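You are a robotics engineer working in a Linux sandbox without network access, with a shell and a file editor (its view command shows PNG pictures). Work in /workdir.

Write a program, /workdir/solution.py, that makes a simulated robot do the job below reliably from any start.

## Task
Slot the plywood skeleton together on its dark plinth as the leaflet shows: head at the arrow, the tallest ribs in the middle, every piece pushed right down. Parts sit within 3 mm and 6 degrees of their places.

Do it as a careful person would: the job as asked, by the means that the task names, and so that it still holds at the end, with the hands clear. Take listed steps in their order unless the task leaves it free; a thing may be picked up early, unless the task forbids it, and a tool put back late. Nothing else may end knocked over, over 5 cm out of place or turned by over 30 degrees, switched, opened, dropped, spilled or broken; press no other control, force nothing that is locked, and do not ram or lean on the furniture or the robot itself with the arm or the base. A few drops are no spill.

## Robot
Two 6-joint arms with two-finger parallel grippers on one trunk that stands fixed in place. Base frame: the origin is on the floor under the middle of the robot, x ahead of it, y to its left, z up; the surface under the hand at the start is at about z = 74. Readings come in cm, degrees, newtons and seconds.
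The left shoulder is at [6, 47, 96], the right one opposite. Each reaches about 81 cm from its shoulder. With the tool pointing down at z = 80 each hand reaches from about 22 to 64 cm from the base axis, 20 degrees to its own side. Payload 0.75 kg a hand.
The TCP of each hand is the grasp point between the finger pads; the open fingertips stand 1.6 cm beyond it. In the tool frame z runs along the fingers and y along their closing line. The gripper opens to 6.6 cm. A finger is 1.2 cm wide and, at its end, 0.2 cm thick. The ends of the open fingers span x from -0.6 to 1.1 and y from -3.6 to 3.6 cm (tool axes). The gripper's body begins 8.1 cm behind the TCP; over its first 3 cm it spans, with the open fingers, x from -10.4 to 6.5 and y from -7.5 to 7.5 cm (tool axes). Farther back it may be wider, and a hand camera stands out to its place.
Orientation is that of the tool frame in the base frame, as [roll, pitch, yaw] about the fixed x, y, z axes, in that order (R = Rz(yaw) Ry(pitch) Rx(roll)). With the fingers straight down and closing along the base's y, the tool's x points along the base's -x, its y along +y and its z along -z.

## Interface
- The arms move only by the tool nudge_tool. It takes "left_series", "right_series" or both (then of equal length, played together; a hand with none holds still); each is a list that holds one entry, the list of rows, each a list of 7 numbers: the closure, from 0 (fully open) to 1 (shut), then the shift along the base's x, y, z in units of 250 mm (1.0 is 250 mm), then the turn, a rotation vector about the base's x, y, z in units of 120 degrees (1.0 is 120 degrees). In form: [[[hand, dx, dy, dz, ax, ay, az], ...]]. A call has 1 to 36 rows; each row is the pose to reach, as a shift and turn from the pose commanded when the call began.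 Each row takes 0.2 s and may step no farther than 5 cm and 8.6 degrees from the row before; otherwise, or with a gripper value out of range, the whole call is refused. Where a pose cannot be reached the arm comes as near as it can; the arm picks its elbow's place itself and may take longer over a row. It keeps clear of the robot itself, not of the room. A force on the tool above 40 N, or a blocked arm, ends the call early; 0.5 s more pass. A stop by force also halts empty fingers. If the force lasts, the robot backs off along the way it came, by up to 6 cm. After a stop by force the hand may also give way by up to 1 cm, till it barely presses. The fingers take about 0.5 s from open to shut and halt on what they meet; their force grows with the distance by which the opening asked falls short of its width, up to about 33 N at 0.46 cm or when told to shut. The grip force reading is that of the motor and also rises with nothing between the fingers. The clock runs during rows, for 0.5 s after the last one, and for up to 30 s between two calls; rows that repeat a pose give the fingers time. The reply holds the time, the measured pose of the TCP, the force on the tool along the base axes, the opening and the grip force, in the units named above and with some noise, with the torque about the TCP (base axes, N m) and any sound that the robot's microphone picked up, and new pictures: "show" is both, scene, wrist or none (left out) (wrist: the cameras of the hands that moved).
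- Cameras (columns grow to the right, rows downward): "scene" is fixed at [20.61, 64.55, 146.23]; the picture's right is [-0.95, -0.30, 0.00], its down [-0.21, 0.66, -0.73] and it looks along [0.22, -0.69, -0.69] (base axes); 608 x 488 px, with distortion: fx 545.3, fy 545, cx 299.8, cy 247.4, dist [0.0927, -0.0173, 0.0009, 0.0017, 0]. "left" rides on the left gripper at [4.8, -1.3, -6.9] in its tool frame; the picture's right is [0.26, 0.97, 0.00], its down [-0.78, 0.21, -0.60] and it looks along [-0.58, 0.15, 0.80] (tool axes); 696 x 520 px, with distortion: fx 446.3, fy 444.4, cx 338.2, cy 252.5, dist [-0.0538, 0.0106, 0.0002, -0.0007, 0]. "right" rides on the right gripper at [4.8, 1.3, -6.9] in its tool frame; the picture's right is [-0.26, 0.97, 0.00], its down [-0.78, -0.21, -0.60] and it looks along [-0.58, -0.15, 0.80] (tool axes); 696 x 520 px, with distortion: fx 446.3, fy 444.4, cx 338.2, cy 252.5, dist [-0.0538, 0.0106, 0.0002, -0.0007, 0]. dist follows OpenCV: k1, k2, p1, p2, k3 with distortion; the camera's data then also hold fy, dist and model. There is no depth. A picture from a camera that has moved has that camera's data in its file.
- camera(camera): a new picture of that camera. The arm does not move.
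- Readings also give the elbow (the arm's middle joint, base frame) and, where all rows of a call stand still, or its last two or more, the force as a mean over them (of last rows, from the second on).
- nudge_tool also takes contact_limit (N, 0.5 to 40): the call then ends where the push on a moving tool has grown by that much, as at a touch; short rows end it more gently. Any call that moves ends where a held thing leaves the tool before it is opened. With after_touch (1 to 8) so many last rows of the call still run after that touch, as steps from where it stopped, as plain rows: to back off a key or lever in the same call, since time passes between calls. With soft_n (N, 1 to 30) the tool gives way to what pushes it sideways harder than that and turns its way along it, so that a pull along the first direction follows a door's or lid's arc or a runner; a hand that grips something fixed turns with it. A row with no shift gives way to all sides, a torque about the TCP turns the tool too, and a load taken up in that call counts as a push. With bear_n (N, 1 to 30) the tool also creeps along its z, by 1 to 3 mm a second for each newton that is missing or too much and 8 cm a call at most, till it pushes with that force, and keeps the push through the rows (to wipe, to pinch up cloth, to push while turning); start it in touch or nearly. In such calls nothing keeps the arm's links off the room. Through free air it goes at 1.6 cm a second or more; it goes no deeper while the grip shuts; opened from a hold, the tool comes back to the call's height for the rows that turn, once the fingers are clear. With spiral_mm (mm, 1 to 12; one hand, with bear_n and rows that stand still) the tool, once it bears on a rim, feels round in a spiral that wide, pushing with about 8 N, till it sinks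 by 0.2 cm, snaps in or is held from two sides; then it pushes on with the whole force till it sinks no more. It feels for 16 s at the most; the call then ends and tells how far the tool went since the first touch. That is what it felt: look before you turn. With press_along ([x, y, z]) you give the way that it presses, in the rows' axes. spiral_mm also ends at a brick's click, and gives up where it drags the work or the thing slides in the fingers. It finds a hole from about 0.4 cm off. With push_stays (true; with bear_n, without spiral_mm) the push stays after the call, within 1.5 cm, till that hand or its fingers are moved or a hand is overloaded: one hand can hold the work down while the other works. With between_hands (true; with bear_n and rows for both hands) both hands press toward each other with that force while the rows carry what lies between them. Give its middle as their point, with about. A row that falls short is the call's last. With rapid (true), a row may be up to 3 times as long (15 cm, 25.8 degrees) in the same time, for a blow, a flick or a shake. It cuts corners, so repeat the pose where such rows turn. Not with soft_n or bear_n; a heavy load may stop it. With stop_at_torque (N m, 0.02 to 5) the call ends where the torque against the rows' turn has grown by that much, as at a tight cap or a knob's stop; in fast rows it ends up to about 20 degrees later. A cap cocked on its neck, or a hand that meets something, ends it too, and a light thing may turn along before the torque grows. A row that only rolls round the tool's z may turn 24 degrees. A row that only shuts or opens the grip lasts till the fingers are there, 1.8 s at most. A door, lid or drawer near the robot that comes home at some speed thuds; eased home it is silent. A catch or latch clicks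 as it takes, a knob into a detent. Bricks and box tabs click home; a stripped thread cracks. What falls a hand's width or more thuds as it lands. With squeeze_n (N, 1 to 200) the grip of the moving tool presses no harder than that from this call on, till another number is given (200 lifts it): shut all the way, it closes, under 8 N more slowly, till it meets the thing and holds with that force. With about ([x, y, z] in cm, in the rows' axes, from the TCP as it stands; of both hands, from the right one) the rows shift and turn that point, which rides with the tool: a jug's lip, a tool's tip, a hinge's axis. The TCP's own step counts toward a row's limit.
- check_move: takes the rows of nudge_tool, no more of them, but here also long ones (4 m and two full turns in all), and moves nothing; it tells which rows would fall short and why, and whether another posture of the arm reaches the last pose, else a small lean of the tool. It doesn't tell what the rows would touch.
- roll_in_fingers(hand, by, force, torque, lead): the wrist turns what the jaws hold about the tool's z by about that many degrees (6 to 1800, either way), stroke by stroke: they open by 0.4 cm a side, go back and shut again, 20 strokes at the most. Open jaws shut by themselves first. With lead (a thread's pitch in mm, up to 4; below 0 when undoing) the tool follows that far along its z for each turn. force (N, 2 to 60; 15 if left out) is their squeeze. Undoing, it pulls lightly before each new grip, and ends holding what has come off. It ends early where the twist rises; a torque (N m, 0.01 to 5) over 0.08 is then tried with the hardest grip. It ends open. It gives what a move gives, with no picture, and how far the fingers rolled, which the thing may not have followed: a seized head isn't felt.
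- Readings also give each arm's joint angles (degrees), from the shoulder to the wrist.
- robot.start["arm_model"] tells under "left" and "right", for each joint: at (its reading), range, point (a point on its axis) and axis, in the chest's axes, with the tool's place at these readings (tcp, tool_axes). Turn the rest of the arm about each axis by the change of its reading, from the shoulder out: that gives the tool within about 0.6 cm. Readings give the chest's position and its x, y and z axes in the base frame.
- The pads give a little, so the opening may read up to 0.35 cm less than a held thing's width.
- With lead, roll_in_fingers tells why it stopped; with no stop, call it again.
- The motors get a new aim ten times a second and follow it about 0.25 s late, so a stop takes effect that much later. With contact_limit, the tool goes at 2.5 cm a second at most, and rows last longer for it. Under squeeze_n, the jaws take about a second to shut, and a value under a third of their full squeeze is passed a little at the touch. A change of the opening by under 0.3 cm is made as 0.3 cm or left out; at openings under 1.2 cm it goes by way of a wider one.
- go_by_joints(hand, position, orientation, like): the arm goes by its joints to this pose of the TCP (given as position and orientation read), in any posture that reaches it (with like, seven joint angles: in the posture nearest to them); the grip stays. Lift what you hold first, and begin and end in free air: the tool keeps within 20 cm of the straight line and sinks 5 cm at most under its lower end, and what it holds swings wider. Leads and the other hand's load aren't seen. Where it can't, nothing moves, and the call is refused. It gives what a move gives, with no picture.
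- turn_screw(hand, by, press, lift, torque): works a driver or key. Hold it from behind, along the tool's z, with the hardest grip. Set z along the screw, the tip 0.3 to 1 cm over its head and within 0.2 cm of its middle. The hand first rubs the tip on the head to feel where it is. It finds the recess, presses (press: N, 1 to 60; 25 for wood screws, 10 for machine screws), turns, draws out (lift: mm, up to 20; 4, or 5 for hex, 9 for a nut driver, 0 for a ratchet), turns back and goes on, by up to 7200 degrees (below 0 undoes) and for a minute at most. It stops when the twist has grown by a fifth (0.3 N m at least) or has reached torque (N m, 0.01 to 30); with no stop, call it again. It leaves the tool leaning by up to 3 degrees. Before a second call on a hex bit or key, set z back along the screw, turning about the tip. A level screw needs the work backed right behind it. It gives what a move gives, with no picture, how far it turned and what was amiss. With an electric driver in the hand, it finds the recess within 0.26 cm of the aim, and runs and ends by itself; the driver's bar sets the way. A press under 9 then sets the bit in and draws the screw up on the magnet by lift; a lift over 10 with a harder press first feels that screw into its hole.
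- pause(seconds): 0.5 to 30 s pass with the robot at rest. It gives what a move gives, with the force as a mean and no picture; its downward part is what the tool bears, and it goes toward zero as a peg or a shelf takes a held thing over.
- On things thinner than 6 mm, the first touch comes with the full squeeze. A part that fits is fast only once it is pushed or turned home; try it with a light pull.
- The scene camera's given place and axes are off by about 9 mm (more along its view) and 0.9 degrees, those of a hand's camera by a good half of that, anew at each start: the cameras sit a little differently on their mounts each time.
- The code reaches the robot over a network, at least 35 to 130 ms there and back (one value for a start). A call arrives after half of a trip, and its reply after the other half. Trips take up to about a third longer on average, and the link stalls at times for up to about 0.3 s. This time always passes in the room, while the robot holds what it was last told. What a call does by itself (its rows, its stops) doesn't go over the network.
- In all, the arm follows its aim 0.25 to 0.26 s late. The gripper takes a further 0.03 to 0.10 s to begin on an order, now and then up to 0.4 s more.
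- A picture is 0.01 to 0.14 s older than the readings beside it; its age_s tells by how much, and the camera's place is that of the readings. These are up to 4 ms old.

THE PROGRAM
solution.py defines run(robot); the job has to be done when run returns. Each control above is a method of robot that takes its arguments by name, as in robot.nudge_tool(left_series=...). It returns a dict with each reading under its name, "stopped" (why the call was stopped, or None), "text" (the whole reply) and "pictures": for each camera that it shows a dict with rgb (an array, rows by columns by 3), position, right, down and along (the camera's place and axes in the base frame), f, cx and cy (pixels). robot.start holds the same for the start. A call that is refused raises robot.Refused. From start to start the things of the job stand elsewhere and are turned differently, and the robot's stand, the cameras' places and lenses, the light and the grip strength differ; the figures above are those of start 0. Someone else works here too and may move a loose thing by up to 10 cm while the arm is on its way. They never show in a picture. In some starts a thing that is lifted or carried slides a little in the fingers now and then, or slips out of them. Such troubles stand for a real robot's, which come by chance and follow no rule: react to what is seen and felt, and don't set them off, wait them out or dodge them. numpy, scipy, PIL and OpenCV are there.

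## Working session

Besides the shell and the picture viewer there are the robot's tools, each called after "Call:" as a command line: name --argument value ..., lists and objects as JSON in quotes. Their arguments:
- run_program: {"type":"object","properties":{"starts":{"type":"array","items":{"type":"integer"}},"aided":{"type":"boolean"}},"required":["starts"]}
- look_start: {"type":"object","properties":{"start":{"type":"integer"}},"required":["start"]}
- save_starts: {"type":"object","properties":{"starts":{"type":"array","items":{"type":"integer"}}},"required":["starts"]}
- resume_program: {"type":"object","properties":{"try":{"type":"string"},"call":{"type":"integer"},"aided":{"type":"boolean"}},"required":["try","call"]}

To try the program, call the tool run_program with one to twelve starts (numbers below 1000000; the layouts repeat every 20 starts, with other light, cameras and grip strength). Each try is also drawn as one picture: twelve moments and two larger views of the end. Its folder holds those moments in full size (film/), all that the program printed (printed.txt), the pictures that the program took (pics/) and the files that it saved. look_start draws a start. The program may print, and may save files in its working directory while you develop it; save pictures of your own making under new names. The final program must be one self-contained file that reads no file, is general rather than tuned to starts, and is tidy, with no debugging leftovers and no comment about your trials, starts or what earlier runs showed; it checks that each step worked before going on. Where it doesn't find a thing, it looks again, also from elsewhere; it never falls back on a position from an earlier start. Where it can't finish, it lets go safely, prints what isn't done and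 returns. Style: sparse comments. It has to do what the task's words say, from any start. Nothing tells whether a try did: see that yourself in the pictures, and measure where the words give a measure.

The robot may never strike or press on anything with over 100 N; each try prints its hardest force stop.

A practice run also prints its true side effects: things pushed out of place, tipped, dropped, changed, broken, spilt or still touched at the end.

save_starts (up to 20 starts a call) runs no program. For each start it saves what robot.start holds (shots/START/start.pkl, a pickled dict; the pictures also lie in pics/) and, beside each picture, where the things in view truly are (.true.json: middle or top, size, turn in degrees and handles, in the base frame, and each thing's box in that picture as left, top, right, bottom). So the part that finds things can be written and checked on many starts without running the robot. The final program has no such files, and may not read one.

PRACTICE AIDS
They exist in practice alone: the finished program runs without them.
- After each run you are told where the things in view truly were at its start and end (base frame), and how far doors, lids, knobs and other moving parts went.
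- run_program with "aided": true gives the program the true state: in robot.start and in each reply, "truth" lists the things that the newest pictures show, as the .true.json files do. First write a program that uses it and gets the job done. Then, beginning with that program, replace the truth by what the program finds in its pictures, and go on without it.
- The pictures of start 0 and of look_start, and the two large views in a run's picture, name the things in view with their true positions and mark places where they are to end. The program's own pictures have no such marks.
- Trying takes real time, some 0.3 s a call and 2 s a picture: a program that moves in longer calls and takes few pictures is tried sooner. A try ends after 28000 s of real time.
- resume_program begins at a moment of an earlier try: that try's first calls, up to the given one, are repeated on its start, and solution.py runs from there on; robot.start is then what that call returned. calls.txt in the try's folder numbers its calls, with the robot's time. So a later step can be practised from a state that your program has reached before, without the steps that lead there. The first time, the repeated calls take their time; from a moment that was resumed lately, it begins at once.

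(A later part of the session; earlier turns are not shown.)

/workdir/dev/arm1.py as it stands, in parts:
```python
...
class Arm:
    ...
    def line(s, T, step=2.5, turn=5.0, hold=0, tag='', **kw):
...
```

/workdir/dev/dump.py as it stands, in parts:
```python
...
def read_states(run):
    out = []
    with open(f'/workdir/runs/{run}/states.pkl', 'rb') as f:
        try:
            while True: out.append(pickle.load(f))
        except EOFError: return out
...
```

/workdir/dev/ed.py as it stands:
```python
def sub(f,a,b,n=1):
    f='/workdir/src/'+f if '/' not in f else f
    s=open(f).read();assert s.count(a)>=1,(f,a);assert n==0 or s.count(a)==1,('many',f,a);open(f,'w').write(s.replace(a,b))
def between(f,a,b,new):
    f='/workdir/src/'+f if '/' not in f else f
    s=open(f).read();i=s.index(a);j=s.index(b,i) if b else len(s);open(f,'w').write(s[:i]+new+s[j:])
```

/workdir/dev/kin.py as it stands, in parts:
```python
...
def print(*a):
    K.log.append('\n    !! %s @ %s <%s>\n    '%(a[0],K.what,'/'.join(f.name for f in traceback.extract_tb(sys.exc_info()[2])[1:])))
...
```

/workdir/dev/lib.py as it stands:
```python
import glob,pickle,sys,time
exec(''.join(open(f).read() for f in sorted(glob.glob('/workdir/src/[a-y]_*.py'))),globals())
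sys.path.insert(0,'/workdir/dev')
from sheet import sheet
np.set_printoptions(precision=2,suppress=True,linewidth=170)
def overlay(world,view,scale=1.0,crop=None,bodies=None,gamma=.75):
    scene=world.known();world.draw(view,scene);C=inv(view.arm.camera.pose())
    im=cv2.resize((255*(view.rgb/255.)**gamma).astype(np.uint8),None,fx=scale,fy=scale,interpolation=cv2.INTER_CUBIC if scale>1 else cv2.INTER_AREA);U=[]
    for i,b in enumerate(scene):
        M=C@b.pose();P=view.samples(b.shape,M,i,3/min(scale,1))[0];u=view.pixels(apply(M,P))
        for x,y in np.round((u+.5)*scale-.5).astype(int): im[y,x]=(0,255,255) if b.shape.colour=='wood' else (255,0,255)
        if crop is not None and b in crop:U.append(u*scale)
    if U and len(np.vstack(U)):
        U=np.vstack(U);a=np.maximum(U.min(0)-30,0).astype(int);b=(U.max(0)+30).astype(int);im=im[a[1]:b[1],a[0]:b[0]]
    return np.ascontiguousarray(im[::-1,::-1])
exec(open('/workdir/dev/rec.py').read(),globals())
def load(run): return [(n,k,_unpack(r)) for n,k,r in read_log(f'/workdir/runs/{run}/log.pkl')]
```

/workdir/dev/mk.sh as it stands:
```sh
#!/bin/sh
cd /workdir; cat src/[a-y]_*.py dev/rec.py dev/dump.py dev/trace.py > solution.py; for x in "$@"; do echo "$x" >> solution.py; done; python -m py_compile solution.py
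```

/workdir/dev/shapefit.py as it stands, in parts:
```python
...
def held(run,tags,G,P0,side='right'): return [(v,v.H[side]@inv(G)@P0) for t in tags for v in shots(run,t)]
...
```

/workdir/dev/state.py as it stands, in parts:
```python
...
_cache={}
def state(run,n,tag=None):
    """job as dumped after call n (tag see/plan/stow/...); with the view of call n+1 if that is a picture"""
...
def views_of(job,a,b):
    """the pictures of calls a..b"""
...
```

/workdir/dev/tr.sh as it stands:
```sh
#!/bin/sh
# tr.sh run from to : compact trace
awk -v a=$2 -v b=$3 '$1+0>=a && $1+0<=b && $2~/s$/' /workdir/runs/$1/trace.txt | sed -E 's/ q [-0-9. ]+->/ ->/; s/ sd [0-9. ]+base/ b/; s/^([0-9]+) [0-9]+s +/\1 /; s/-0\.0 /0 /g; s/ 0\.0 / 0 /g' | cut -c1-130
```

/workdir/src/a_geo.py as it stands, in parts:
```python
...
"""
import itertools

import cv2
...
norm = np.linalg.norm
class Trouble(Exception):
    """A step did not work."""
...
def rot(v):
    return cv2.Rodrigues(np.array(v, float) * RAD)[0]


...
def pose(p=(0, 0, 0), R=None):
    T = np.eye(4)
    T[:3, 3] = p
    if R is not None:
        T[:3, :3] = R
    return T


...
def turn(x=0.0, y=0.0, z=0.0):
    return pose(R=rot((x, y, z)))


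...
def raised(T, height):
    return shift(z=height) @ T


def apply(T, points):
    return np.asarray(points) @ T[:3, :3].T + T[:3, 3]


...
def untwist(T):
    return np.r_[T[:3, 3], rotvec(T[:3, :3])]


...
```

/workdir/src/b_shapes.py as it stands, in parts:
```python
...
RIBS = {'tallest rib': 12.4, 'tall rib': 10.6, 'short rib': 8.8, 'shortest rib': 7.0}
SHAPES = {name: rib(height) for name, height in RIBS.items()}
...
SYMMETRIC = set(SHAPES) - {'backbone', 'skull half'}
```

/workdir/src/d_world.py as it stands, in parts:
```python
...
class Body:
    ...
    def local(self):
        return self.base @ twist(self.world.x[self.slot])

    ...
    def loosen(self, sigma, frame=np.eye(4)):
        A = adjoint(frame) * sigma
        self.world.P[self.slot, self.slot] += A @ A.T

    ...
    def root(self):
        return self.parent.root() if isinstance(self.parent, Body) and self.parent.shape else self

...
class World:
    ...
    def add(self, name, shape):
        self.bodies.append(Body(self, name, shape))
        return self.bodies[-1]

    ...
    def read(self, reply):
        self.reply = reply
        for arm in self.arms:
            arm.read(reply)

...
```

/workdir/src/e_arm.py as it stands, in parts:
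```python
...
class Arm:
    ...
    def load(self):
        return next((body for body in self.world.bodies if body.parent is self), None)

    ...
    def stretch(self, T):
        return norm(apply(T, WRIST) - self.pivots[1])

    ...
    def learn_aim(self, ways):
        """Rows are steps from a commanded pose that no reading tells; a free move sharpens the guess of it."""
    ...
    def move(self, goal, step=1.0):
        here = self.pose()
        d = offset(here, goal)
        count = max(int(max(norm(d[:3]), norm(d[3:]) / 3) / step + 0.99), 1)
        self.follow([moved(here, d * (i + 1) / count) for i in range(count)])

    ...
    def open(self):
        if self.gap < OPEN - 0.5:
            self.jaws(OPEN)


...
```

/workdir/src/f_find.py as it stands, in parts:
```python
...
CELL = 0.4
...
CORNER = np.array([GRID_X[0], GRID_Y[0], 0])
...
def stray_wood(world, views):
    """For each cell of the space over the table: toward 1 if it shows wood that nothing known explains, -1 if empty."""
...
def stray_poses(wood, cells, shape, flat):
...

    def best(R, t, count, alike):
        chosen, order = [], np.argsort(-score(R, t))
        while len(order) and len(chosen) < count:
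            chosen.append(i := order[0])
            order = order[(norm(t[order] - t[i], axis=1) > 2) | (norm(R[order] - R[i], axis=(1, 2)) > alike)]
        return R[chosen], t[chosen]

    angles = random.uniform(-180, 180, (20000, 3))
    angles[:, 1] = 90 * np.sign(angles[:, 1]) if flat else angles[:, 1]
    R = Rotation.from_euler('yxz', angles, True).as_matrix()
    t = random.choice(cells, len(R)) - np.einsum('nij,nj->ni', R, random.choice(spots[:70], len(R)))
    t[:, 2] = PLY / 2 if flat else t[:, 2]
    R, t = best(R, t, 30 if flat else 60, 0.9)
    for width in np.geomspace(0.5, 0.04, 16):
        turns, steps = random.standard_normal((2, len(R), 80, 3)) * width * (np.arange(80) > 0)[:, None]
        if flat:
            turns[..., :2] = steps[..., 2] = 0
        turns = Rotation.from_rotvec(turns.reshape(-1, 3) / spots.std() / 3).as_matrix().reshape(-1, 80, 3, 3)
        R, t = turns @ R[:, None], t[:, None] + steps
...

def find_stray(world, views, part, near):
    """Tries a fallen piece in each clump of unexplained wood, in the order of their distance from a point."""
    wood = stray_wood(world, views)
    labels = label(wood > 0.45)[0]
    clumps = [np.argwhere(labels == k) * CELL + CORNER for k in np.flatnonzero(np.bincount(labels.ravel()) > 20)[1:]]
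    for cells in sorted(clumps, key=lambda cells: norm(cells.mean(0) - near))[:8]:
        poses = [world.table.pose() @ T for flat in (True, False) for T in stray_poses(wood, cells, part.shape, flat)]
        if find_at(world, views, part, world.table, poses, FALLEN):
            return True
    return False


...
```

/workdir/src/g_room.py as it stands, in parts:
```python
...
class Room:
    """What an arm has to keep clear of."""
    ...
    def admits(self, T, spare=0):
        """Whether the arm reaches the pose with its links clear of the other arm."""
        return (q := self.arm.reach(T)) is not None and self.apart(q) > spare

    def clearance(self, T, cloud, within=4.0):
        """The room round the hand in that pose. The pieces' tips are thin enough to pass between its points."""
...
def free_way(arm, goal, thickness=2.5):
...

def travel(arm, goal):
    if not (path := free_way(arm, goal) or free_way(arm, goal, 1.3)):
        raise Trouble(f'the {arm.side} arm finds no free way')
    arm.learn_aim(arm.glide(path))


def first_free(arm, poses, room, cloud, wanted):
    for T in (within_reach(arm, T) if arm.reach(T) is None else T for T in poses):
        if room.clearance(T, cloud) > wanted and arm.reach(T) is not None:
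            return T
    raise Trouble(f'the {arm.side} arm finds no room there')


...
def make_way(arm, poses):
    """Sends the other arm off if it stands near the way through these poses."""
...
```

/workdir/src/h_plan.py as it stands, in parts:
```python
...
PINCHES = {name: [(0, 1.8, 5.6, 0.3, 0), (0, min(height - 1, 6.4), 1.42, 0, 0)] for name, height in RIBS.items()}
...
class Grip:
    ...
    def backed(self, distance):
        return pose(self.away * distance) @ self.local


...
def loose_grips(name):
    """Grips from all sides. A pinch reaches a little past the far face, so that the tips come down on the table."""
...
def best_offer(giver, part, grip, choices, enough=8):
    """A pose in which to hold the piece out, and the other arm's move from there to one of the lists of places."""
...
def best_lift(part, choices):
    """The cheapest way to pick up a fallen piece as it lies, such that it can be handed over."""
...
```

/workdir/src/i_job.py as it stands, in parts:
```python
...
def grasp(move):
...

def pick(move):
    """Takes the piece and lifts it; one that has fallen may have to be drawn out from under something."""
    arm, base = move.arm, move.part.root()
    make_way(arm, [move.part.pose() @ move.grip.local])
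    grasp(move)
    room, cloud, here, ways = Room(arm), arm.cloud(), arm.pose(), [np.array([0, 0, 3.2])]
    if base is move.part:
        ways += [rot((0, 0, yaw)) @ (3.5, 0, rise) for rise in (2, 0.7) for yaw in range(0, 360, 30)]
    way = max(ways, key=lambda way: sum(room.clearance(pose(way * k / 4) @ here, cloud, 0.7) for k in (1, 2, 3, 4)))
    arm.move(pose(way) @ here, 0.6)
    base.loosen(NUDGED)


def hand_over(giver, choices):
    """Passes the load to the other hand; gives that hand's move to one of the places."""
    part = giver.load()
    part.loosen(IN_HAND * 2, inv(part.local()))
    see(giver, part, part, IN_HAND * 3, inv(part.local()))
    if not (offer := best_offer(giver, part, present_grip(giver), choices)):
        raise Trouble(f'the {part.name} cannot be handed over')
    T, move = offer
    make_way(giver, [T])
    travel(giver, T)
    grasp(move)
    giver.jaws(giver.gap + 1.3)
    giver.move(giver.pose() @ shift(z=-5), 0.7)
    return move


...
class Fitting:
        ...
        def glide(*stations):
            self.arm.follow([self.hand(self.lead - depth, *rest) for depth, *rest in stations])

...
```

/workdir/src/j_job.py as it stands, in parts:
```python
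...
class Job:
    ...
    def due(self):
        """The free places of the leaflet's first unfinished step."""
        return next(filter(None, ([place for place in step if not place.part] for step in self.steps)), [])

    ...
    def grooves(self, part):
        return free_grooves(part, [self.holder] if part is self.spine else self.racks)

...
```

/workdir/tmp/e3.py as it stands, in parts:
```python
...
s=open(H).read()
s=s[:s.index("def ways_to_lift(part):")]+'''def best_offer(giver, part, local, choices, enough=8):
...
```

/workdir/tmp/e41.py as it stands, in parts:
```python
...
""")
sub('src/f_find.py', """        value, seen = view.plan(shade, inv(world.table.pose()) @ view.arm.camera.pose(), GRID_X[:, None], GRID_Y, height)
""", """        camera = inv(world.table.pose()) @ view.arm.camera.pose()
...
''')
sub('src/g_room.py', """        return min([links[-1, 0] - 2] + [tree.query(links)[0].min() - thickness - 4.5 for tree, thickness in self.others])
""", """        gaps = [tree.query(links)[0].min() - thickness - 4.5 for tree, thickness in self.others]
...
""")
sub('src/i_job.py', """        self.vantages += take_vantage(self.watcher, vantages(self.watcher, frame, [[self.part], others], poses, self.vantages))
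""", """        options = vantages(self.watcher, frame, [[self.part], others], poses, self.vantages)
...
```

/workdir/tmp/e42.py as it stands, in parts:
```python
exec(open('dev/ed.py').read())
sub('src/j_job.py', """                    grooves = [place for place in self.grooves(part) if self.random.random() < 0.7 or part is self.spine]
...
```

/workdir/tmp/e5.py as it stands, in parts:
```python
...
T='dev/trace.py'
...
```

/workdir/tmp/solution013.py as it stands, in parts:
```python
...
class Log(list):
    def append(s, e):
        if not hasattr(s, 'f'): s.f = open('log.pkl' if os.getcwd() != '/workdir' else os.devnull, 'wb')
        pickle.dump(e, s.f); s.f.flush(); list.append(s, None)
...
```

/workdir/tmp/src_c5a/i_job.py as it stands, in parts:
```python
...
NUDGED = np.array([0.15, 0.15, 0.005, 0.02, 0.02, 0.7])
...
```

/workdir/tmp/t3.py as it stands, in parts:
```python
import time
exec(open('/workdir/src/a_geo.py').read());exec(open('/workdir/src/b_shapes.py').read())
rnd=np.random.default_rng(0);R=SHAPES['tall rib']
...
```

```bash
cd /workdir; cat dev/strays.py; grep -H "find_stray" runs/0{32,34,35,36,41}_*/trace.txt | cut -c1-140; cat dev/kin2.py
```

```text
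exec(open('/workdir/dev/state.py').read())
ims=[]
_w=weigh
def weigh(w,v,p):
    r=_w(w,v,p)
    if VERB and r[0]>.75*r[1]: T=p.pose();print('      ',apply(T,(0,0,p.shape.height/2)),T[:3,1],T[:3,2],r)
    return r
_sp=stray_poses
def stray_poses(wood,cells,shape,flat):
    if VERB: print('   clump',len(cells),cells.mean(0),np.ptp(cells,axis=0))
    return _sp(wood,cells,shape,flat)
for arg in sys.argv[1:]:
    run,n=arg.split(':');n=int(n);VERB=0
    S=read_states(run);nm=[s['n'] for s in S if s['tag']=='name' and s['n']>n][0];st=[s['n'] for s in S if s['tag']=='stock' and s['n']<nm][-1]
    job,_=state(run,nm,'name');w=job.world;views=views_of(job,st+1,nm)
    racked=[p for p in job.loose() if not p.parent and p is not job.spine]
    name_parts(w,views,job.racks,racked)
    for part in job.loose():
        if part.parent: continue
        t0=time.time();VERB=int(os.environ.get('V',0));mid=np.array([0,0,part.shape.height/2])
        ok=find_stray(w,views,part,job.plinth.local()[:3,3])
        print(run,part.name,len(views),'found',ok,'%.1fs'%(time.time()-t0));VERB=0
        if ok:
            T=part.pose();bv=best_views(w,views,part.shape,T,6);print('  =>',apply(T,mid),T[:3,1],T[:3,2],'vote',weigh(w,bv,part))
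            for v in recalled(w,bv[:3]):
                im=overlay(w,v);u=v.size-1-v.pixels(apply(inv(v.arm.camera.pose())@T,mid));x,y=np.clip(u-150,0,v.size-300).astype(int);ims.append(im[y:y+300,x:x+300])
    _cache.clear()
sheet(ims,'/workdir/tmp/a.png',6,.8)
runs/034_start83/trace.txt:144 322s  find_stray backbone True 52.73 9.73 74.37 n -0.03 0.00 1.00 up -0.97 0.24 -0.03
runs/035_start1/trace.txt:255 516s  find_stray tall rib True 34.47 -6.22 77.41 n -0.05 1.00 0.00 up -0.96 -0.05 -0.26
runs/035_start1/trace.txt:344 733s  find_stray short rib False 
runs/035_start1/trace.txt:344 733s  find_stray short rib False 
runs/035_start1/trace.txt:380 842s  find_stray short rib False 
runs/035_start1/trace.txt:380 842s  find_stray short rib False 
runs/035_start1/trace.txt:416 955s  find_stray short rib False 
runs/035_start1/trace.txt:416 955s  find_stray short rib False 
runs/035_start1/trace.txt:454 1070s  find_stray short rib False 
runs/035_start1/trace.txt:454 1070s  find_stray short rib False 
runs/035_start1/trace.txt:490 1180s  find_stray short rib False 
runs/035_start1/trace.txt:490 1180s  find_stray short rib False 
runs/035_start2/trace.txt:225 519s  find_stray tallest rib True 33.24 -11.86 76.37 n -0.07 1.00 0.00 up -0.88 -0.06 -0.47
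runs/035_start2/trace.txt:549 1075s  find_stray tail bone True 49.90 -18.73 75.87 n -0.04 1.00 -0.00 up 0.00 0.00 1.00
runs/035_start3/trace.txt:118 292s  find_stray pair of legs True 34.72 -6.10 75.44 n -0.12 -0.25 0.96 up -0.19 -0.94 -0.27
runs/035_start3/trace.txt:231 535s  find_stray backbone True 55.68 8.53 76.78 n -0.01 -0.00 1.00 up -1.00 -0.01 -0.01
runs/035_start3/trace.txt:570 1137s  find_stray tail bone True 27.87 -12.86 77.48 n 0.00 -1.00 -0.00 up -0.00 -0.00 1.00
runs/035_start4/trace.txt:363 687s  find_stray shortest rib True 34.35 39.46 77.36 n 0.02 0.68 -0.73 up 0.03 0.73 0.68
runs/035_start4/trace.txt:363 687s  find_stray tail bone False 
runs/035_start4/trace.txt:363 687s  find_stray tail bone False 
runs/035_start4/trace.txt:401 803s  find_stray shortest rib True 34.35 39.47 77.31 n -0.02 -0.68 0.73 up 0.03 0.73 0.68
runs/035_start4/trace.txt:401 803s  find_stray tail bone False 
runs/035_start4/trace.txt:401 803s  find_stray tail bone False 
runs/035_start4/trace.txt:439 919s  find_stray shortest rib True 34.35 39.47 77.29 n 0.02 0.68 -0.73 up 0.03 0.73 0.68
runs/035_start4/trace.txt:439 919s  find_stray tail bone False 
runs/035_start4/trace.txt:439 919s  find_stray tail bone False 
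runs/035_start4/trace.txt:477 1036s  find_stray shortest rib True 34.34 39.50 77.29 n -0.02 -0.68 0.73 up 0.03 0.73 0.68
runs/035_start4/trace.txt:477 1036s  find_stray tail bone True 34.73 41.15 76.51 n 0.03 0.99 -0.16 up 0.01 0.16 0.99
runs/035_start4/trace.txt:765 1601s  find_stray skull half True 42.83 28.82 75.39 n 0.76 0.65 -0.01 up 0.00 0.00 1.00
runs/035_start6/trace.txt:292 562s  find_stray tall rib False 
runs/035_start6/trace.txt:292 562s  find_stray tall rib False 
runs/035_start6/trace.txt:330 675s  find_stray tall rib False 
runs/035_start6/trace.txt:330 675s  find_stray tall rib False 
runs/035_start6/trace.txt:368 785s  find_stray tall rib False 
runs/035_start6/trace.txt:368 785s  find_stray tall rib False 
runs/035_start6/trace.txt:404 892s  find_stray tall rib False 
runs/035_start6/trace.txt:404 892s  find_stray tall rib False 
runs/035_start6/trace.txt:442 1006s  find_stray tall rib False 
runs/035_start6/trace.txt:442 1006s  find_stray tall rib False 
runs/035_start6/trace.txt:480 1116s  find_stray tall rib False 
runs/035_start6/trace.txt:480 1116s  find_stray tall rib False 
runs/035_start7/trace.txt:336 671s  find_stray shortest rib True 19.14 29.69 76.42 n -0.02 1.00 -0.00 up -0.64 -0.02 -0.77
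runs/035_start7/trace.txt:437 912s  find_stray shortest rib True 19.99 15.05 76.44 n 0.12 0.99 0.00 up -0.57 0.07 -0.82
runs/036_start10/trace.txt:196 385s  find_stray tallest rib True 34.66 23.09 75.05 n -0.00 0.12 0.99 up 0.04 0.99 -0.12
runs/036_start10/trace.txt:437 824s  find_stray shortest rib True 46.41 4.30 78.87 n 0.12 0.99 -0.00 up -0.14 0.02 -0.99
runs/036_start10/trace.txt:720 1301s  find_stray skull half True 34.53 9.20 75.81 n 0.01 0.01 -1.00 up 0.02 1.00 0.01
runs/036_start11/trace.txt:242 500s  find_stray pair of legs True 47.43 -1.56 75.73 n 0.00 0.01 -1.00 up -0.12 0.99 0.01
runs/036_start11/trace.txt:242 500s  find_stray backbone False 
runs/036_start11/trace.txt:278 606s  find_stray pair of legs True 47.44 -1.57 75.69 n -0.00 -0.00 1.00 up -0.12 0.99 0.00
runs/036_start11/trace.txt:278 606s  find_stray backbone True 48.86 -12.20 80.17 n 0.99 0.13 0.00 up -0.03 0.24 0.97
runs/036_start11/trace.txt:387 841s  find_stray pair of legs True 47.05 0.05 75.39 n -0.04 0.29 0.96 up -0.13 0.95 -0.29
runs/036_start11/trace.txt:387 841s  find_stray backbone True 49.41 -16.55 80.94 n -0.99 -0.15 -0.00 up -0.05 0.31 0.95
runs/036_start11/trace.txt:511 1078s  find_stray backbone True 49.49 -17.19 81.09 n 0.99 0.15 0.01 up -0.06 0.33 0.94
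runs/036_start11/trace.txt:658 1327s  find_stray pair of legs True 46.31 0.19 75.33 n 0.04 -0.28 -0.96 up -0.21 0.94 -0.28
runs/036_start11/trace.txt:658 1327s  find_stray backbone True 48.87 -11.64 79.58 n 0.99 0.13 0.01 up -0.03 0.18 0.98
runs/036_start13/trace.txt:486 782s  find_stray tail bone True 31.84 25.52 77.31 n 0.02 -1.00 0.00 up 0.00 0.00 1.00
runs/036_start13/trace.txt:573 971s  find_stray neck crosspiece True 31.68 -6.03 75.58 n 0.00 0.01 -1.00 up -0.05 -1.00 -0.01
runs/036_start14/trace.txt:135 319s  find_stray tail bone False 
runs/036_start14/trace.txt:158 434s  find_stray tail bone False 
runs/036_start14/trace.txt:181 550s  find_stray tail bone False 
runs/036_start14/trace.txt:202 660s  find_stray tail bone False 
runs/036_start14/trace.txt:225 775s  find_stray tail bone False 
runs/036_start14/trace.txt:248 885s  find_stray tail bone False 
runs/036_start14/trace.txt:248 885s  find_stray skull half False 
runs/036_start20/trace.txt:207 396s  find_stray tallest rib True 35.84 15.08 78.32 n 0.03 1.00 -0.02 up -0.94 0.03 0.33
runs/036_start20/trace.txt:249 526s  find_stray tallest rib True 35.87 15.11 78.30 n 0.03 1.00 -0.02 up -0.94 0.04 0.33
runs/036_start20/trace.txt:566 1035s  find_stray tail bone True 34.07 15.78 77.37 n -0.03 0.87 0.49 up 0.02 -0.49 0.87
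runs/036_start20/trace.txt:793 1442s  find_stray skull half True 33.16 -30.90 77.01 n 0.07 1.00 0.00 up 0.01 -0.00 1.00
runs/036_start25/trace.txt:146 308s  find_stray backbone True 60.02 0.80 74.30 n 0.02 -0.00 -1.00 up 1.00 0.05 0.02
runs/036_start25/trace.txt:348 694s  find_stray short rib True 25.83 -23.76 75.68 n 0.00 -0.00 -1.00 up -0.81 -0.58 0.00
runs/036_start25/trace.txt:685 1280s  find_stray neck crosspiece True 28.03 -8.70 75.76 n 0.00 0.01 -1.00 up 0.49 0.87 0.01
runs/036_start9/trace.txt:257 478s  find_stray tall rib True 42.19 -16.78 76.58 n -0.22 -0.74 0.63 up -0.91 -0.07 -0.40
runs/036_start9/trace.txt:841 1545s  find_stray neck crosspiece True 45.43 -2.41 76.68 n 0.09 1.00 0.00 up -0.00 -0.00 1.00
runs/036_start9/trace.txt:968 1782s  find_stray skull half True 30.23 0.11 75.73 n -0.00 0.01 -1.00 up 0.14 0.99 0.01
runs/041_start1/trace.txt:195 400s  find_stray tallest rib True 36.14 -3.00 75.85 n -0.00 0.00 1.00 up -0.91 0.41 -0.00
runs/041_start13/trace.txt:287 584s  find_stray tallest rib True 30.64 -1.01 75.60 n 0.00 0.00 -1.00 up -1.00 0.06 -0.00
runs/041_start16/trace.txt:145 315s  find_stray backbone False 
runs/041_start16/trace.txt:185 435s  find_stray backbone False 
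runs/041_start16/trace.txt:225 550s  find_stray backbone False 
runs/041_start16/trace.txt:265 669s  find_stray backbone True 58.18 1.71 75.47 n -0.74 0.08 -0.67 up 0.67 -0.02 -0.75
runs/041_start16/trace.txt:305 789s  find_stray backbone False 
runs/041_start16/trace.txt:345 905s  find_stray backbone True 58.16 1.72 75.49 n -0.74 0.08 -0.66 up 0.66 -0.02 -0.75
runs/041_start18/trace.txt:229 450s  find_stray tall rib True 40.64 -17.72 75.97 n 0.02 1.00 0.01 up 0.96 -0.02 -0.29
runs/041_start18/trace.txt:669 1130s  find_stray skull half True 33.28 26.13 75.74 n -0.00 0.00 -1.00 up -0.00 1.00 0.00
runs/041_start2/trace.txt:274 589s  find_stray tall rib True 31.51 -32.90 74.27 n 0.00 -0.00 -1.00 up 0.15 -0.99 0.00
runs/041_start6/trace.txt:682 1179s  find_stray skull half True 39.50 -16.63 75.34 n -0.35 0.03 -0.94 up 0.77 0.57 -0.27
# dry run of the recovery: a due piece lies somewhere
exec(open('/workdir/dev/kin.py').read().rsplit("if __name__",1)[0])
_grasp=grasp
def grasp(m): K.width=m.grip.width;_grasp(m)
def pick(m): K.what=m.part.name+' '+show(m);K.log.append(show(m));_pick(m)
_bo=best_offer
def best_offer(*a):
    t=time.time();r=_bo(*a);K.log.append('offer(%.0fs %s)'%(time.time()-t,r and show(r[1])+'>'+r[1].place.base.name));return r
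class Done(Exception): pass
for seed in map(int,sys.argv[1:]):
    t0=time.time();K.log=[];K.low=9;job=layout(seed);w=job.world;rnd=np.random.default_rng(seed+5)
    k=[0,2,3,5,7,9,11,13,14,15,1,12][seed%12];Z=np.full(6,.01)
    for place in job.places[:k]:
        place.part=next(p for p in job.loose() if p.name==place.name).attach(job.plinth,place.nominal,Z)
    part=next(p for p in job.loose() if p.name==job.places[k].name);part.parent=None
    for a in w.arms: park(a)
    room=Room(w.arms[0],alone=True);room.floor=0;mode=['flat','flat','flat','down'][seed//12%4]
    while True:
        T=shift(rnd.uniform(28,62),rnd.uniform(-30,30))@turn(z=rnd.uniform(-180,180))@(shift(z=.3)@turn(x=90*rnd.choice((1,-1)))@shift(z=-part.shape.height/2) if mode=='flat' else turn(y=rnd.choice((180,0))))
        if mode!='flat': T=raised(T,-apply(T,part.shape.points)[:,2].min())
        if room.clearance(shift(z=200),apply(shift(z=-200)@w.table.pose()@T,part.shape.points))>.3: break
    part.attach(w.table,T,Z);n=len([p for p in job.places if p.part]);due=job.due
    job.due=lambda:due() if part in job.loose() else []
    try: job.build();ok='ok'
    except Trouble as e: ok='FAIL';print(str(e))
    _print(seed,part.name,mode,T[:2,3].round(0),'%.0fs'%(time.time()-t0),ok,'low %.2f'%K.low,' '.join(K.log),flush=True)
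```

```bash
cd /workdir; cp -r src tmp/src_041; cat > tmp/e43.py <<'EOF'
exec(open('dev/ed.py').read())
between('src/f_find.py', "    angles = random.uniform(-180, 180, (20000, 3))\n", "    t = random.choice(cells, len(R))", '''    along = np.subtract(*random.normal(random.choice(cells, (2, 20000)), 0.3)) * (1, 1, not flat)
    normal = np.cross(along, random.standard_normal(along.shape) * (1, 1, not flat))
    R = np.stack([along, normal, np.cross(along, normal)], 2)
    R = R / norm(R, axis=1)[:, None] @ rot((0, 90 * np.ptp(outline, axis=0).argmax(), 0))
''')
EOF
python tmp/e43.py; cat > tmp/t1.py <<'EOF'
exec(open('dev/state.py').read())
new=stray_poses
ns=dict(globals());s=open('tmp/src_041/f_find.py').read();exec(s[s.index('def stray_poses'):s.index('def find_stray')],ns);old=ns['stray_poses']
import re
for arg in sys.argv[1:]:
    run,n,*m=arg.split(':');n=int(n);m=int(m[0]) if m else n
    job,_=state(run,m,'stow');parts=[(p.name,p.local()) for p in job.parts if p.parent is job.world.table]
    S=read_states(run);st=[s['n'] for s in S if s['tag']=='stock' and s['n']<n][-1]
    job,_=state(run,n,'stow');w=job.world;V=views_of(job,st+1,n)
    for p in job.parts:
        if p.parent is w.table: p.parent=None
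    wood=stray_wood(w,V);labels=label(wood>0.45)[0]
    cl=[np.argwhere(labels==k)*CELL+CORNER for k in np.flatnonzero(np.bincount(labels.ravel())>20)[1:]]
    for name,Tl in parts:
        sh=SHAPES[name];P=apply(Tl,sh.points);c=min(cl,key=lambda c:cKDTree(c).query(P)[0].mean())
        def d(T): return min(norm(apply(T@F,sh.points)-P,axis=1).mean() for F in [np.eye(4)]+[turn(z=180)]*(name in SYMMETRIC))
        print(arg,name,len(c),*['%.2f'%min(d(T) for fl in (True,False) for T in f(wood,c,sh,fl)) for f in (old,new)],flush=True)
    _cache.clear()
EOF
python tmp/t1.py 041_start16:145:265 041_start16:185:265 041_start16:225:265 041_start16:265 041_start16:305:265 041_start1:195 041_start13:287 041_start18:229 041_start18:669 041_start2:274 041_start6:682 > tmp/o1.txt 2>&1 &
python tmp/t1.py 036_start10:196 036_start10:437 036_start10:720 036_start11:278 036_start13:486 036_start13:573 036_start20:207 036_start20:566 036_start20:793 036_start25:146 036_start25:348 036_start25:685 036_start9:257 036_start9:841 036_start9:968 > tmp/o2.txt 2>&1; wait; cat tmp/o1.txt tmp/o2.txt
```

```text
041_start16:145:265 backbone 1595 1.73 0.62
041_start16:185:265 backbone 1780 3.34 0.45
041_start16:225:265 backbone 1659 0.52 0.57
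041_start16:265 backbone 1541 0.56 0.73
041_start16:305:265 backbone 1661 3.23 0.55
041_start1:195 tallest rib 372 0.21 0.22
041_start13:287 tallest rib 775 0.14 0.16
041_start18:229 tall rib 427 0.11 0.13
041_start18:669 skull half 465 0.21 0.16
041_start2:274 tall rib 642 0.08 0.09
041_start6:682 skull half 484 0.23 0.25
036_start10:196 tallest rib 834 0.21 0.09
036_start10:437 shortest rib 272 0.20 0.19
036_start10:720 skull half 481 0.28 0.28
036_start11:278 pair of legs 3720 0.22 0.20
036_start11:278 backbone 3720 0.40 0.27
036_start13:486 tail bone 119 0.13 0.14
036_start13:573 neck crosspiece 236 0.11 0.11
036_start20:207 tallest rib 278 0.26 0.21
036_start20:566 tail bone 163 0.11 0.11
036_start20:793 skull half 291 0.23 0.21
036_start25:146 backbone 1740 0.35 0.34
036_start25:348 short rib 319 0.33 0.16
036_start25:685 neck crosspiece 167 0.22 0.19
036_start9:257 tall rib 742 0.15 0.15
036_start9:841 neck crosspiece 344 0.27 0.26
036_start9:968 skull half 540 0.27 0.22
```

```bash
cd /workdir; cat > tmp/e44.py <<'EOF'
exec(open('dev/ed.py').read())
sub('src/a_geo.py', "import itertools\n", "import heapq\nimport itertools\n")
between('src/g_room.py', "def travel(arm, goal):", "def first_free(", '''def get_clear(arm):
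    """Shifts the hand out of a cramped spot to a higher one with room above it; tells whether there is a way."""
    room, cloud, start = Room(arm), arm.cloud(), arm.pose()
    steps = [step for step in itertools.product((-1, 0, 1), repeat=3) if 0 < norm(step) < 1.5]
    queue, seen = [(0, (0, 0, 0), -9, [])], set()
    while queue and len(seen) < 2000:
        cost, cell, least, way = heapq.heappop(queue)
        if cell in seen:
            continue
        seen.add(cell)
        T = pose(np.multiply(cell, 0.7)) @ start
        if (free := room.clearance(T, cloud, 1)) < least or way and not room.admits(T):
            continue
        if cell[2] > 3 and all(room.clearance(raised(T, h), cloud, 1) > 0.8 for h in range(8)):
            arm.follow([pose(np.multiply(passed, 0.7)) @ start for passed in way])
            return True
        for step in steps:
            toll = norm(step) * (1 + 12 * max(0.7 - free, 0) ** 2) - 0.95 * step[2]
            ahead = tuple(np.add(cell, step))
            heapq.heappush(queue, (cost + toll, ahead, min(free - 0.03, 0.1), way + [ahead]))
    return False


def travel(arm, goal):
    if not (path := free_way(arm, goal) or free_way(arm, goal, 1.3) or get_clear(arm) and free_way(arm, goal, 1.3)):
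        raise Trouble(f'the {arm.side} arm finds no free way')
    arm.learn_aim(arm.glide(path))


''')
between('src/i_job.py', "def pick(move):", "def hand_over(", '''def pick(move):
    """Takes the piece and lifts it; one that has fallen may have to be drawn out from under something."""
    arm, part, base = move.arm, move.part, move.part.root()
    make_way(arm, [part.pose() @ move.grip.local])
    grasp(move)
    base.loosen(NUDGED)
    if base is not part:
        arm.move(raised(arm.pose(), 3.2), 0.6)
    elif not get_clear(arm):
        part.parent = None
        raise Trouble(f'the {part.name} cannot be drawn out')


''')
EOF
python tmp/e44.py; cat > tmp/t1.py <<'EOF'
exec(open('dev/state.py').read())
import re
def fake(arm):
    def follow(poses): print('   way',len(poses),[tuple(np.round((T[:3,3]-arm.pose()[:3,3])/.7).astype(int).tolist()) for T in poses],'free',np.array([Room(arm).clearance(T,arm.cloud(),1) for T in poses]))
    arm.follow=follow
for run in sys.argv[1:]:
    L=open(f'runs/{run}/trace.txt').read().split('\n')
    for i,l in enumerate(L):
        if 'HANDOVER' in l and 'gap' in L[i-1]:
            n=int(l.split()[0]);job,_=state(run,n,'see');w=job.world
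            if not any(a.load() for a in w.arms): continue
            arm=[a for a in w.arms if a.load()][0]
            for back in (0,1):
                w.read(job.log[n-back][2]);fake(arm);t=time.time();print(run,n,back,arm.load().name,np.round(arm.pose()[:3,3],1),'%.2f'%Room(arm).clearance(arm.pose(),arm.cloud(),1)) if back or run=='041_start1' else 0
                if back or run=='041_start1': print('  ',get_clear(arm),'%.1fs'%(time.time()-t),flush=True)
    _cache.clear()
EOF
python tmp/t1.py 041_start1 041_start13 041_start18 041_start2 041_start6 036_start10 036_start11 036_start13 036_start20 036_start25 036_start9 035_start2 035_start3 2>&1 | cut -c1-420
```

```text
041_start1 203 0 tallest rib [39.5 -2.9 77.2] 0.59
   way 12 [(-1, 0, 0), (-2, 0, 0), (-3, 0, 0), (-4, 1, 0), (-5, 1, 1), (-6, 1, 2), (-6, 1, 3), (-6, 1, 4), (-6, 1, 5), (-6, 1, 6), (-6, 1, 7), (-6, 1, 8)] free [0.89 1.   1.   0.79 0.58 0.71 0.71 0.7  0.7  0.7  0.7  1.  ]
   True 0.5s
041_start1 203 1 tallest rib [36.1 -2.8 75.3] 0.25
   way 11 [(0, 0, 1), (0, 1, 2), (0, 1, 3), (-1, 1, 4), (-1, 1, 5), (-1, 1, 6), (-1, 1, 7), (-1, 1, 8), (-1, 1, 9), (-1, 1, 10), (-1, 1, 11)] free [0.51 0.66 0.66 0.58 0.67 0.67 0.67 0.67 0.67 0.68 1.  ]
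   True 0.3s
041_start13 296 1 tallest rib [30.4 -1.1 75.3] -0.06
   way 4 [(0, 1, 1), (0, 1, 2), (0, 1, 3), (0, 1, 4)] free [0.63 0.63 0.82 1.  ]
   True 0.1s
041_start18 237 1 tall rib [ 38.6 -17.6  75.1] -0.14
   way 4 [(0, 0, 1), (0, 0, 2), (0, 0, 3), (0, 0, 4)] free [0.24 0.56 1.   1.  ]
   True 0.1s
041_start18 680 1 skull half [32.5 26.2 75.6] 0.05
   way 4 [(0, 0, 1), (0, 0, 2), (0, 0, 3), (0, 0, 4)] free [0.75 1.   1.   1.  ]
   True 0.0s
041_start2 281 1 tall rib [ 31.8 -33.9  74. ] -0.03
   way 4 [(0, 0, 1), (0, 0, 2), (0, 0, 3), (0, 0, 4)] free [0.47 0.66 1.   1.  ]
   True 0.0s
041_start6 690 1 skull half [ 38.7 -15.7  75.4] 0.06
   way 4 [(0, 0, 1), (0, 0, 2), (0, 0, 3), (0, 0, 4)] free [0.56 0.64 0.82 1.  ]
   True 0.0s
036_start10 204 1 tallest rib [34.6 23.2 74.5] 0.38
   way 4 [(0, 0, 1), (0, 0, 2), (0, 0, 3), (0, 0, 4)] free [1 1 1 1]
   True 0.0s
036_start10 446 1 shortest rib [44.9  4.4 79. ] -0.02
   way 4 [(-1, 0, 1), (-1, 0, 2), (-1, 0, 3), (-1, 0, 4)] free [0.68 0.79 0.78 0.83]
   True 0.1s
036_start10 732 1 skull half [33.5  8.9 75.6] 0.11
   way 4 [(0, 0, 1), (0, 0, 2), (0, 0, 3), (0, 0, 4)] free [0.69 0.86 1.   1.  ]
   True 0.0s
036_start11 289 1 pair of legs [45.5 -1.1 75.7] 0.06
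   way 15 [(0, -1, 0), (-1, -2, 0), (-2, -3, 0), (-3, -3, 0), (-4, -2, 0), (-5, -1, 0), (-6, -2, 0), (-7, -3, 0), (-8, -3, 1), (-8, -3, 2), (-8, -3, 3), (-8, -3, 4), (-8, -3, 5), (-8, -3, 6), (-8, -3, 7)] free [0.06 0.03 0.03 0.03 0.06 0.06 0.04 0.31 0.61 0.77 0.77 0.77 0.77 0.77 1.  ]
   True 0.3s
036_start11 397 1 pair of legs [44.1 -1.7 75.5] 0.12
   way 4 [(0, 0, 1), (0, 0, 2), (0, 0, 3), (0, 0, 4)] free [0.72 1.   1.   1.  ]
   True 0.0s
036_start11 665 1 pair of legs [43.5 -2.  75.5] 0.03
   way 7 [(0, 0, 1), (0, 1, 1), (0, 2, 1), (0, 3, 1), (0, 4, 2), (0, 5, 3), (0, 6, 4)] free [0.73 0.94 0.99 0.95 0.92 0.55 1.  ]
   True 0.3s
036_start13 580 1 neck crosspiece [31.5 -6.2 75.5] 0.10
   way 4 [(0, 0, 1), (0, 0, 2), (0, 0, 3), (0, 0, 4)] free [0.8 1.  1.  1. ]
   True 0.0s
036_start20 573 1 tail bone [34.3 15.8 76.6] 0.22
   way 4 [(0, 1, 1), (0, 1, 2), (0, 1, 3), (0, 1, 4)] free [0.92 1.   1.   1.  ]
   True 0.1s
036_start25 157 1 backbone [59.3  8.6 74.5] 0.15
   way 4 [(0, 1, 1), (0, 1, 2), (1, 1, 3), (1, 1, 4)] free [0.24 0.24 0.95 1.  ]
   True 0.1s
036_start25 357 1 short rib [ 28.  -22.1  75.5] 0.09
   way 4 [(0, 0, 1), (0, 0, 2), (0, 0, 3), (0, 0, 4)] free [0.58 0.85 1.   1.  ]
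   True 0.0s
036_start25 696 1 neck crosspiece [28.1 -8.3 75.6] 0.07
   way 4 [(0, 0, 1), (0, 0, 2), (0, 0, 3), (0, 0, 4)] free [0.77 1.   1.   1.  ]
   True 0.0s
036_start9 265 1 tall rib [ 44.3 -17.6  76.3] 0.13
   way 4 [(-1, 0, 1), (-2, 0, 2), (-3, 0, 3), (-3, 0, 4)] free [0.15 0.22 0.92 0.92]
   True 0.1s
036_start9 979 1 skull half [29.2  0.4 75.3] 0.03
   way 4 [(0, 0, 1), (0, 0, 2), (0, 0, 3), (0, 0, 4)] free [0.73 1.   1.   1.  ]
   True 0.0s
035_start2 233 1 tallest rib [ 36.1 -11.7  76.2] -0.89
   way 4 [(0, 0, 1), (0, 0, 2), (0, 0, 3), (0, 0, 4)] free [-0.19  0.51  1.    1.  ]
   True 0.0s
035_start3 129 1 pair of legs [38.2 -5.3 75.7] 0.00
   way 4 [(0, 0, 1), (0, 0, 2), (0, 0, 3), (0, 0, 4)] free [0.37 0.96 1.   1.  ]
   True 0.0s
035_start3 241 1 backbone [56.4  8.5 76.8] 0.22
   way 4 [(0, 0, 1), (0, 0, 2), (0, 0, 3), (0, 0, 4)] free [0.84 1.   1.   1.  ]
   True 0.0s
```

```bash
cd /workdir; cat > tmp/t1.py <<'EOF'
exec(open('dev/state.py').read())
job,_=state('041_start16',265,'plan');w=job.world;part=job.spine
places=job.due();choices=[places,job.grooves(part)[:4]]
print(untwist(part.pose()),[untwist(a.pose())[:3] for a in w.arms])
PINCHES['backbone']+= [(x,z,0,1,0) for x in range(-10,11,1) for z in (0.7,1.2,1.8)]
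res=[]
for arm in w.arms:
    room=Room(arm,alone=True)
    for grip in loose_grips('backbone'):
        poses=[part.pose()@grip.backed(h) for h in (.7,2.5,5)]
        if (steep:=-poses[0][2,2])>.3 and all(map(room.admits,poses)):
            free=min(room.clearance(T,arm.cloud(grip.opening),.4) for T in poses)
            f0=room.clearance(part.pose()@grip.local,arm.cloud(grip.opening),.4)
            if free>0: res.append((arm.side,grip.width,grip.held[:3,3],round(steep,2),round(free,2),round(f0,2),round(arm.stretch(poses[0]),1),np.round(grip.held[:3,2],2)))
for r in sorted(res,key=lambda r:(r[2][0],r[2][2]))[::4]: print(*r)
t=time.time();m=best_lift(part,choices);print(m and (m.arm.side,m.grip.held[:3,3],m.grip.held[:3,2],m.cost),time.time()-t)
if m:
    o=best_offer(m.arm,part,m.grip,choices);print(untwist(o[0]),o[1].cost,o[1].grip.held[:3,3],o[1].place.base.name)
EOF
python tmp/t1.py 2>&1 | cut -c1-200 | tail -70
```

```text
[ 56.65   1.77  77.18 -98.05 107.42 -38.9 ] [array([ 30.15,  33.93, 103.11]), array([22.34, -1.21, 93.42])]
left 0.6 [-10.    0.    0.7] 0.75 0.4 0.4 50.7 [-0.  0.  1.]
left 0.6 [-10.    0.    1.2] 0.75 0.4 0.4 50.9 [-0.  0.  1.]
left 0.6 [-10.    0.    1.8] 0.75 0.4 0.4 51.3 [-0.  0.  1.]
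left 0.6 [-9.   0.   0.7] 0.75 0.4 0.4 51.3 [-0.  0.  1.]
left 0.6 [-9.   0.   1.2] 0.75 0.4 0.4 51.6 [-0.  0.  1.]
left 0.6 [-9.   0.   1.8] 0.75 0.4 0.4 51.9 [-0.  0.  1.]
left 0.6 [-8.   0.   0.7] 0.75 0.4 0.2 51.9 [-0.  0.  1.]
left 0.6 [-8.   0.   1.2] 0.55 0.4 0.4 48.5 [0.71 0.   0.71]
left 0.6 [-8.  -0.   1.8] 0.75 0.09 -0.15 53.0 [ 0. -0.  1.]
left 0.6 [-7.   0.   1.2] 0.75 0.06 -0.46 52.8 [-0.  0.  1.]
left 0.6 [-6.   0.   0.7] 0.55 0.03 -0.44 48.9 [0.71 0.   0.71]
left 0.6 [-5.   0.   0.7] 0.73 0.29 -0.22 50.7 [0.26 0.   0.97]
left 0.6 [-3.   0.   0.7] 0.73 0.22 -0.29 51.9 [0.26 0.   0.97]
right 0.6 [7.  0.  0.7] 0.71 0.02 -0.3 51.6 [-0.26  0.    0.97]
right 0.6 [8.  0.  1.2] 0.71 0.4 0.4 51.1 [-0.26  0.    0.97]
right 0.6 [9.  0.  0.7] 0.71 0.19 0.4 50.1 [-0.26  0.    0.97]
right 0.6 [10.   0.   0.7] 0.75 0.4 0.4 53.4 [-0.  0.  1.]
right 0.6 [10.   0.   1.8] 0.75 0.4 0.4 54.0 [-0.  0.  1.]
('left', array([-10. ,  -0. ,   0.7]), array([ 0., -0.,  1.]), np.float64(2.016307518057553)) 78.12983965873718
[ 34.    -1.31 100.81 106.27  -9.01  10.09] 0.7320013262102756 [0.   0.   2.05] plinth
```

```bash
cd /workdir; cat > tmp/e45.py <<'EOF'
exec(open('dev/ed.py').read())
between('src/h_plan.py', "# Spots to pinch a lying piece", "class Grip:", '''# Further spots for a fallen piece: the same, and the slope of the closing line.
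PINCHES = {name: [(0, 1.8, 5.6, 0.3, 0), (0, min(height - 1, 6.4), 1.42, 0, 0)] for name, height in RIBS.items()}
PINCHES.update({'pair of legs': [(3.25, 2.35, 1.5, 0, 6), (2.1, 4.4, 2.3, 1, 55)],
                'backbone': [(x, 1.8, 3.6, abs(x) / 6, 90) for x in range(-8, 9, 2)] +
                            [(x, 1.6, 0, abs(x) / 10, 0) for x in (-10, -8, 8, 10)],
                'tail bone': [(0, 1.3, 4.2, 0, 0), (0.15, 1.45, 3.4, 1, -37)],
                'neck crosspiece': [(0, 1.7, 5, 0, 0)],
                'skull half': [(-1.05, 1.76, 3.52, 0, 90)]})


''')
EOF
python tmp/e45.py; cat dev/x_stop.py; sed -n '/^def run/,$p' dev/trace.py; dev/mk.sh "RESUME=('041_start16',103);STOP=4;TRIES=3" "$(cat dev/x_stop.py)"; sed -n 100,108p runs/041_start16/calls.txt | cut -c1-150
```

```text
@wrap('plan')
def _(old, *a):
    if sum(bool(p.part) for p in Dbg.job.places) >= STOP: raise KeyboardInterrupt
    return old(*a)
_r2 = run
def run(robot):
    try: _r2(robot)
    except KeyboardInterrupt: pass
def run(robot):
    t = time.time(); now = robot.start
    robot = Recorder(robot, *(REPLAY or (RESUME and (f'/workdir/runs/{RESUME[0]}/log.pkl', RESUME[1]))))
    if RESUME:
        for e in robot.old[1:]: robot.log.append(e)
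        robot.now = next(e[2] for e in robot.old[::-1] if 'left_position' in e[2])
    try: _run(robot)
    except Exception: _print(traceback.format_exc().splitlines()[-1]); traceback.print_exc(file=LOG)
    finally: _print('real %.0f cpu %.0f' % (time.time() - t, time.process_time()), ' '.join('%s%d' % tuple(x) for x in Dbg.tries))
import sys
REPLAY = RESUME = ()
100 218.3 s nudge_tool
101 220.5 s nudge_tool
102 222.5 s nudge_tool
103 223.5 s nudge_tool
104 228.1 s nudge_tool
105 231.1 s nudge_tool
106 232.4 s nudge_tool
107 232.5 s camera
108 235.2 s nudge_tool
```

Call:
resume_program --try "041_start16" --call 103

```text
start 16: the program ran to its end; ended at 499 s after 114 calls; force stops 0; side effects: none; picture: runs/042_start16/film.png
truly, at the start (base frame, cm): dark plinth middle [42.6, -4.6, 74.7], turned -100.0 degrees; pair of legs middle [27.9, 6.4, 78.0], turned -87.0 degrees; pair of legs middle [28.2, -4.8, 78.0], turned -94.0 degrees; backbone middle [54.4, 0.1, 77.0], turned -97.0 degrees; shortest rib middle [26.9, 24.4, 78.0], turned -87.0 degrees; short rib middle [27.1, -19.1, 78.9], turned -94.0 degrees; tall rib middle [27.5, 13.6, 79.8], turned -87.0 degrees; tallest rib middle [26.5, 31.6, 80.7], turned -87.0 degrees; tallest rib middle [27.6, -12.0, 80.7], turned -94.0 degrees; tall rib middle [26.8, -22.7, 79.8], turned -94.0 degrees; short rib middle [27.3, 17.2, 78.9], turned -87.0 degrees; shortest rib middle [27.7, 10.0, 78.0], turned -87.0 degrees; tail bone middle [26.7, 28.0, 76.5], turned -87.0 degrees; tail bone middle [27.4, -15.6, 76.5], turned -94.0 degrees; neck crosspiece middle [27.9, -8.4, 75.9], turned -94.0 degrees; skull half middle [27.0, 20.8, 76.3], turned 3.0 degrees
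truly, at the end (base frame, cm): dark plinth middle [42.6, -4.6, 74.7], turned -100.0 degrees; pair of legs middle [44.2, 4.3, 78.0], turned -100.0 degrees; pair of legs middle [41.1, -13.5, 78.0], turned -100.0 degrees; backbone middle [42.5, -5.8, 80.8], turned -100.0 degrees; shortest rib middle [26.9, 24.4, 78.0], turned -87.0 degrees; short rib middle [27.1, -19.2, 78.9], turned -94.0 degrees; tall rib middle [27.5, 13.6, 79.8], turned -87.0 degrees; tallest rib middle [26.5, 31.6, 80.7], turned -87.0 degrees; tallest rib middle [42.5, -5.6, 84.2], turned -100.0 degrees; tall rib middle [26.8, -22.7, 79.8], turned -94.0 degrees; short rib middle [27.3, 17.2, 78.9], turned -87.0 degrees; shortest rib middle [27.7, 10.0, 78.0], turned -87.0 degrees; tail bone middle [26.7, 28.0, 76.5], turned -87.0 degrees; tail bone middle [27.4, -15.6, 76.5], turned -94.0 degrees; neck crosspiece middle [27.9, -8.4, 75.9], turned -94.0 degrees; skull half middle [27.0, 20.8, 76.3], turned 3.0 degrees
real 260 cpu 109 b1 A1
```

```bash
cd /workdir; dev/tr.sh 042_start16 103 220 | cut -c1-170 | head -50; dev/mk.sh "RESUME=('041_start1',156);STOP=6;TRIES=3" "$(cat dev/x_stop.py)"
```

```text
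103 STOW
104 STOCK
128 CHECK faults [] worst 0.1 0.3 0.2 |0.1 0 0.2 at [1 0 1 0 0 1]
146 names views 18 unnamed []
146 find_at backbone True
146 find_stray backbone True 58.12 1.70 75.53 n -0.74 0.08 -0.66 up 0.66 -0.02 -0.75
146 racks ['nAtCBs+', 'DBCs+DtA'] [np.float64(0.9926470588235294), np.float64(0.9852941176470589)]
146 STOW
146 PICK backbone L w0.6(-10.0,1.6)t-0 c2.0
149 see l 8
154 gap 0.53 0.5 0 0.2 |0 0.1 0.0
154 HANDOVER
155 see l 8
160 see r 7
169 took backbone R w0.6(2.0,2.0)t5 c0.9 gap 0.49 0.2 0 -0.6 |0.0 0 0.0
169 PUT plinth 0 0.0
172 mv31 lag 0.9 -0.4 -1.4 -> 0.1 0.9 50.2 |-0.3 -0.1 -0.1
174 vantage yaw -14 dip 28 dist 28 of 16
175 see r 9--7 err 5.2 1.0 52.3 |-0.2 -2.5 0.2 b 43.09 -3.88 -99.1
176 see l 9988 err 4.8 0.9 51.9 |-0.1 -2.3 0.3 b 43.09 -3.88 -99.3
177 mv3 lag 0.9 -0.7 -2.2 -> 0.6 1.0 28.2 |0 -0.1 0.3
178 see r 9--6 err 0.8 0.9 28.5 |0 -0.2 0.2 b 43.10 -3.88 -99.2
179 see l 9988 err 0.6 0.7 28.2 |0.1 -0.1 0.2 b 43.11 -3.87 -99.3
180 mv1 lag 0.1 0.1 -1.2 -> -0.1 0 28.8 |-0.1 -0.1 0.2
181 mv4 lag 0.9 0.2 -0.8 -> -0.3 0.8 16.6 |0 0 0.2
182 see r 9-96 err -0.3 0.8 16.6 |-0.1 -0.4 0.1 b 43.13 -3.85 -99.2
183 see l 9998 err -0.2 0.6 16.6 |0 -0.1 0.2 b 43.14 -3.88 -99.2
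184 mv6 lag -0.1 0.1 0.3 -> 0 -0.3 1.3 |-0.1 -0.1 0.1
185 see r 9-97 err -0.6 0 1.0 |0 -0.5 -0.1 b 43.11 -3.89 -99.3
186 see l 9988 err 0.1 -0.2 0.8 |0.1 -0.3 0 b 43.10 -3.89 -99.3
187 mv2 lag 0.5 1.8 2.1 -> -2.0 0.2 -0.8 |0.1 0.3 0.1
190 see l 9988 err 0.1 0.2 -0.2 |0.3 0.1 0.1 b 43.10 -3.87 -99.3
190 PICK tallest rib R w1.4(0.0,8.9)t15 c0.2
194 see r 8---9-9
199 gap 1.28 0.5 0 0.2 |0 0.3 0.0
199 PUT plinth 1.0 0.0
200 mv12 lag 1.3 -0.6 0.1 -> 1.4 -0.1 43.1 |0.3 0 0.3
201 vantage yaw -55 dip 28 dist 29 of 13
202 see r 98-99 err 0.9 -0.4 41.9 |0 0.3 -0.2 b 43.09 -3.86 -99.2
203 see l 99999 err 0.8 -0.4 41.7 |-0.1 0.2 -0.1 b 43.13 -3.86 -99.3
204 mv1 lag 0.6 -0.5 0.5 -> 0.9 -0.4 33.0 |0.1 -0.2 0.1
205 see r 98-98 err 1.0 -0.2 33.0 |0.1 -0.2 0 b 43.13 -3.86 -99.3
206 see l 99999 err 1.0 -0.2 32.7 |0.0 -0.2 0.1 b 43.13 -3.85 -99.3
207 mv1 lag -0.3 0.2 -0.1 -> -0.4 0.2 31.9 |0.1 0.1 0.2
208 mv5 lag 0.9 0.1 0.2 -> 1.1 0.4 17.8 |0.2 -0.2 0.1
209 see r 98-98 err 1.0 0.2 17.4 |0.3 -0.2 0 b 43.13 -3.85 -99.2
210 see l 99999 err 0.9 0.1 17.8 |0.3 -0.3 0.1 b 43.15 -3.87 -99.2
211 mv6 lag 0.1 0.5 1.0 -> 0.3 0.6 2.0 |0.2 -0.3 0.2
212 see r 98-99 err -0.1 0.1 2.6 |-0.2 0 0.1 b 43.14 -3.85 -99.2
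213 see l 99998 err -0.3 0.4 1.6 |-0.4 -0.2 0.2 b 43.14 -3.89 -99.3
```

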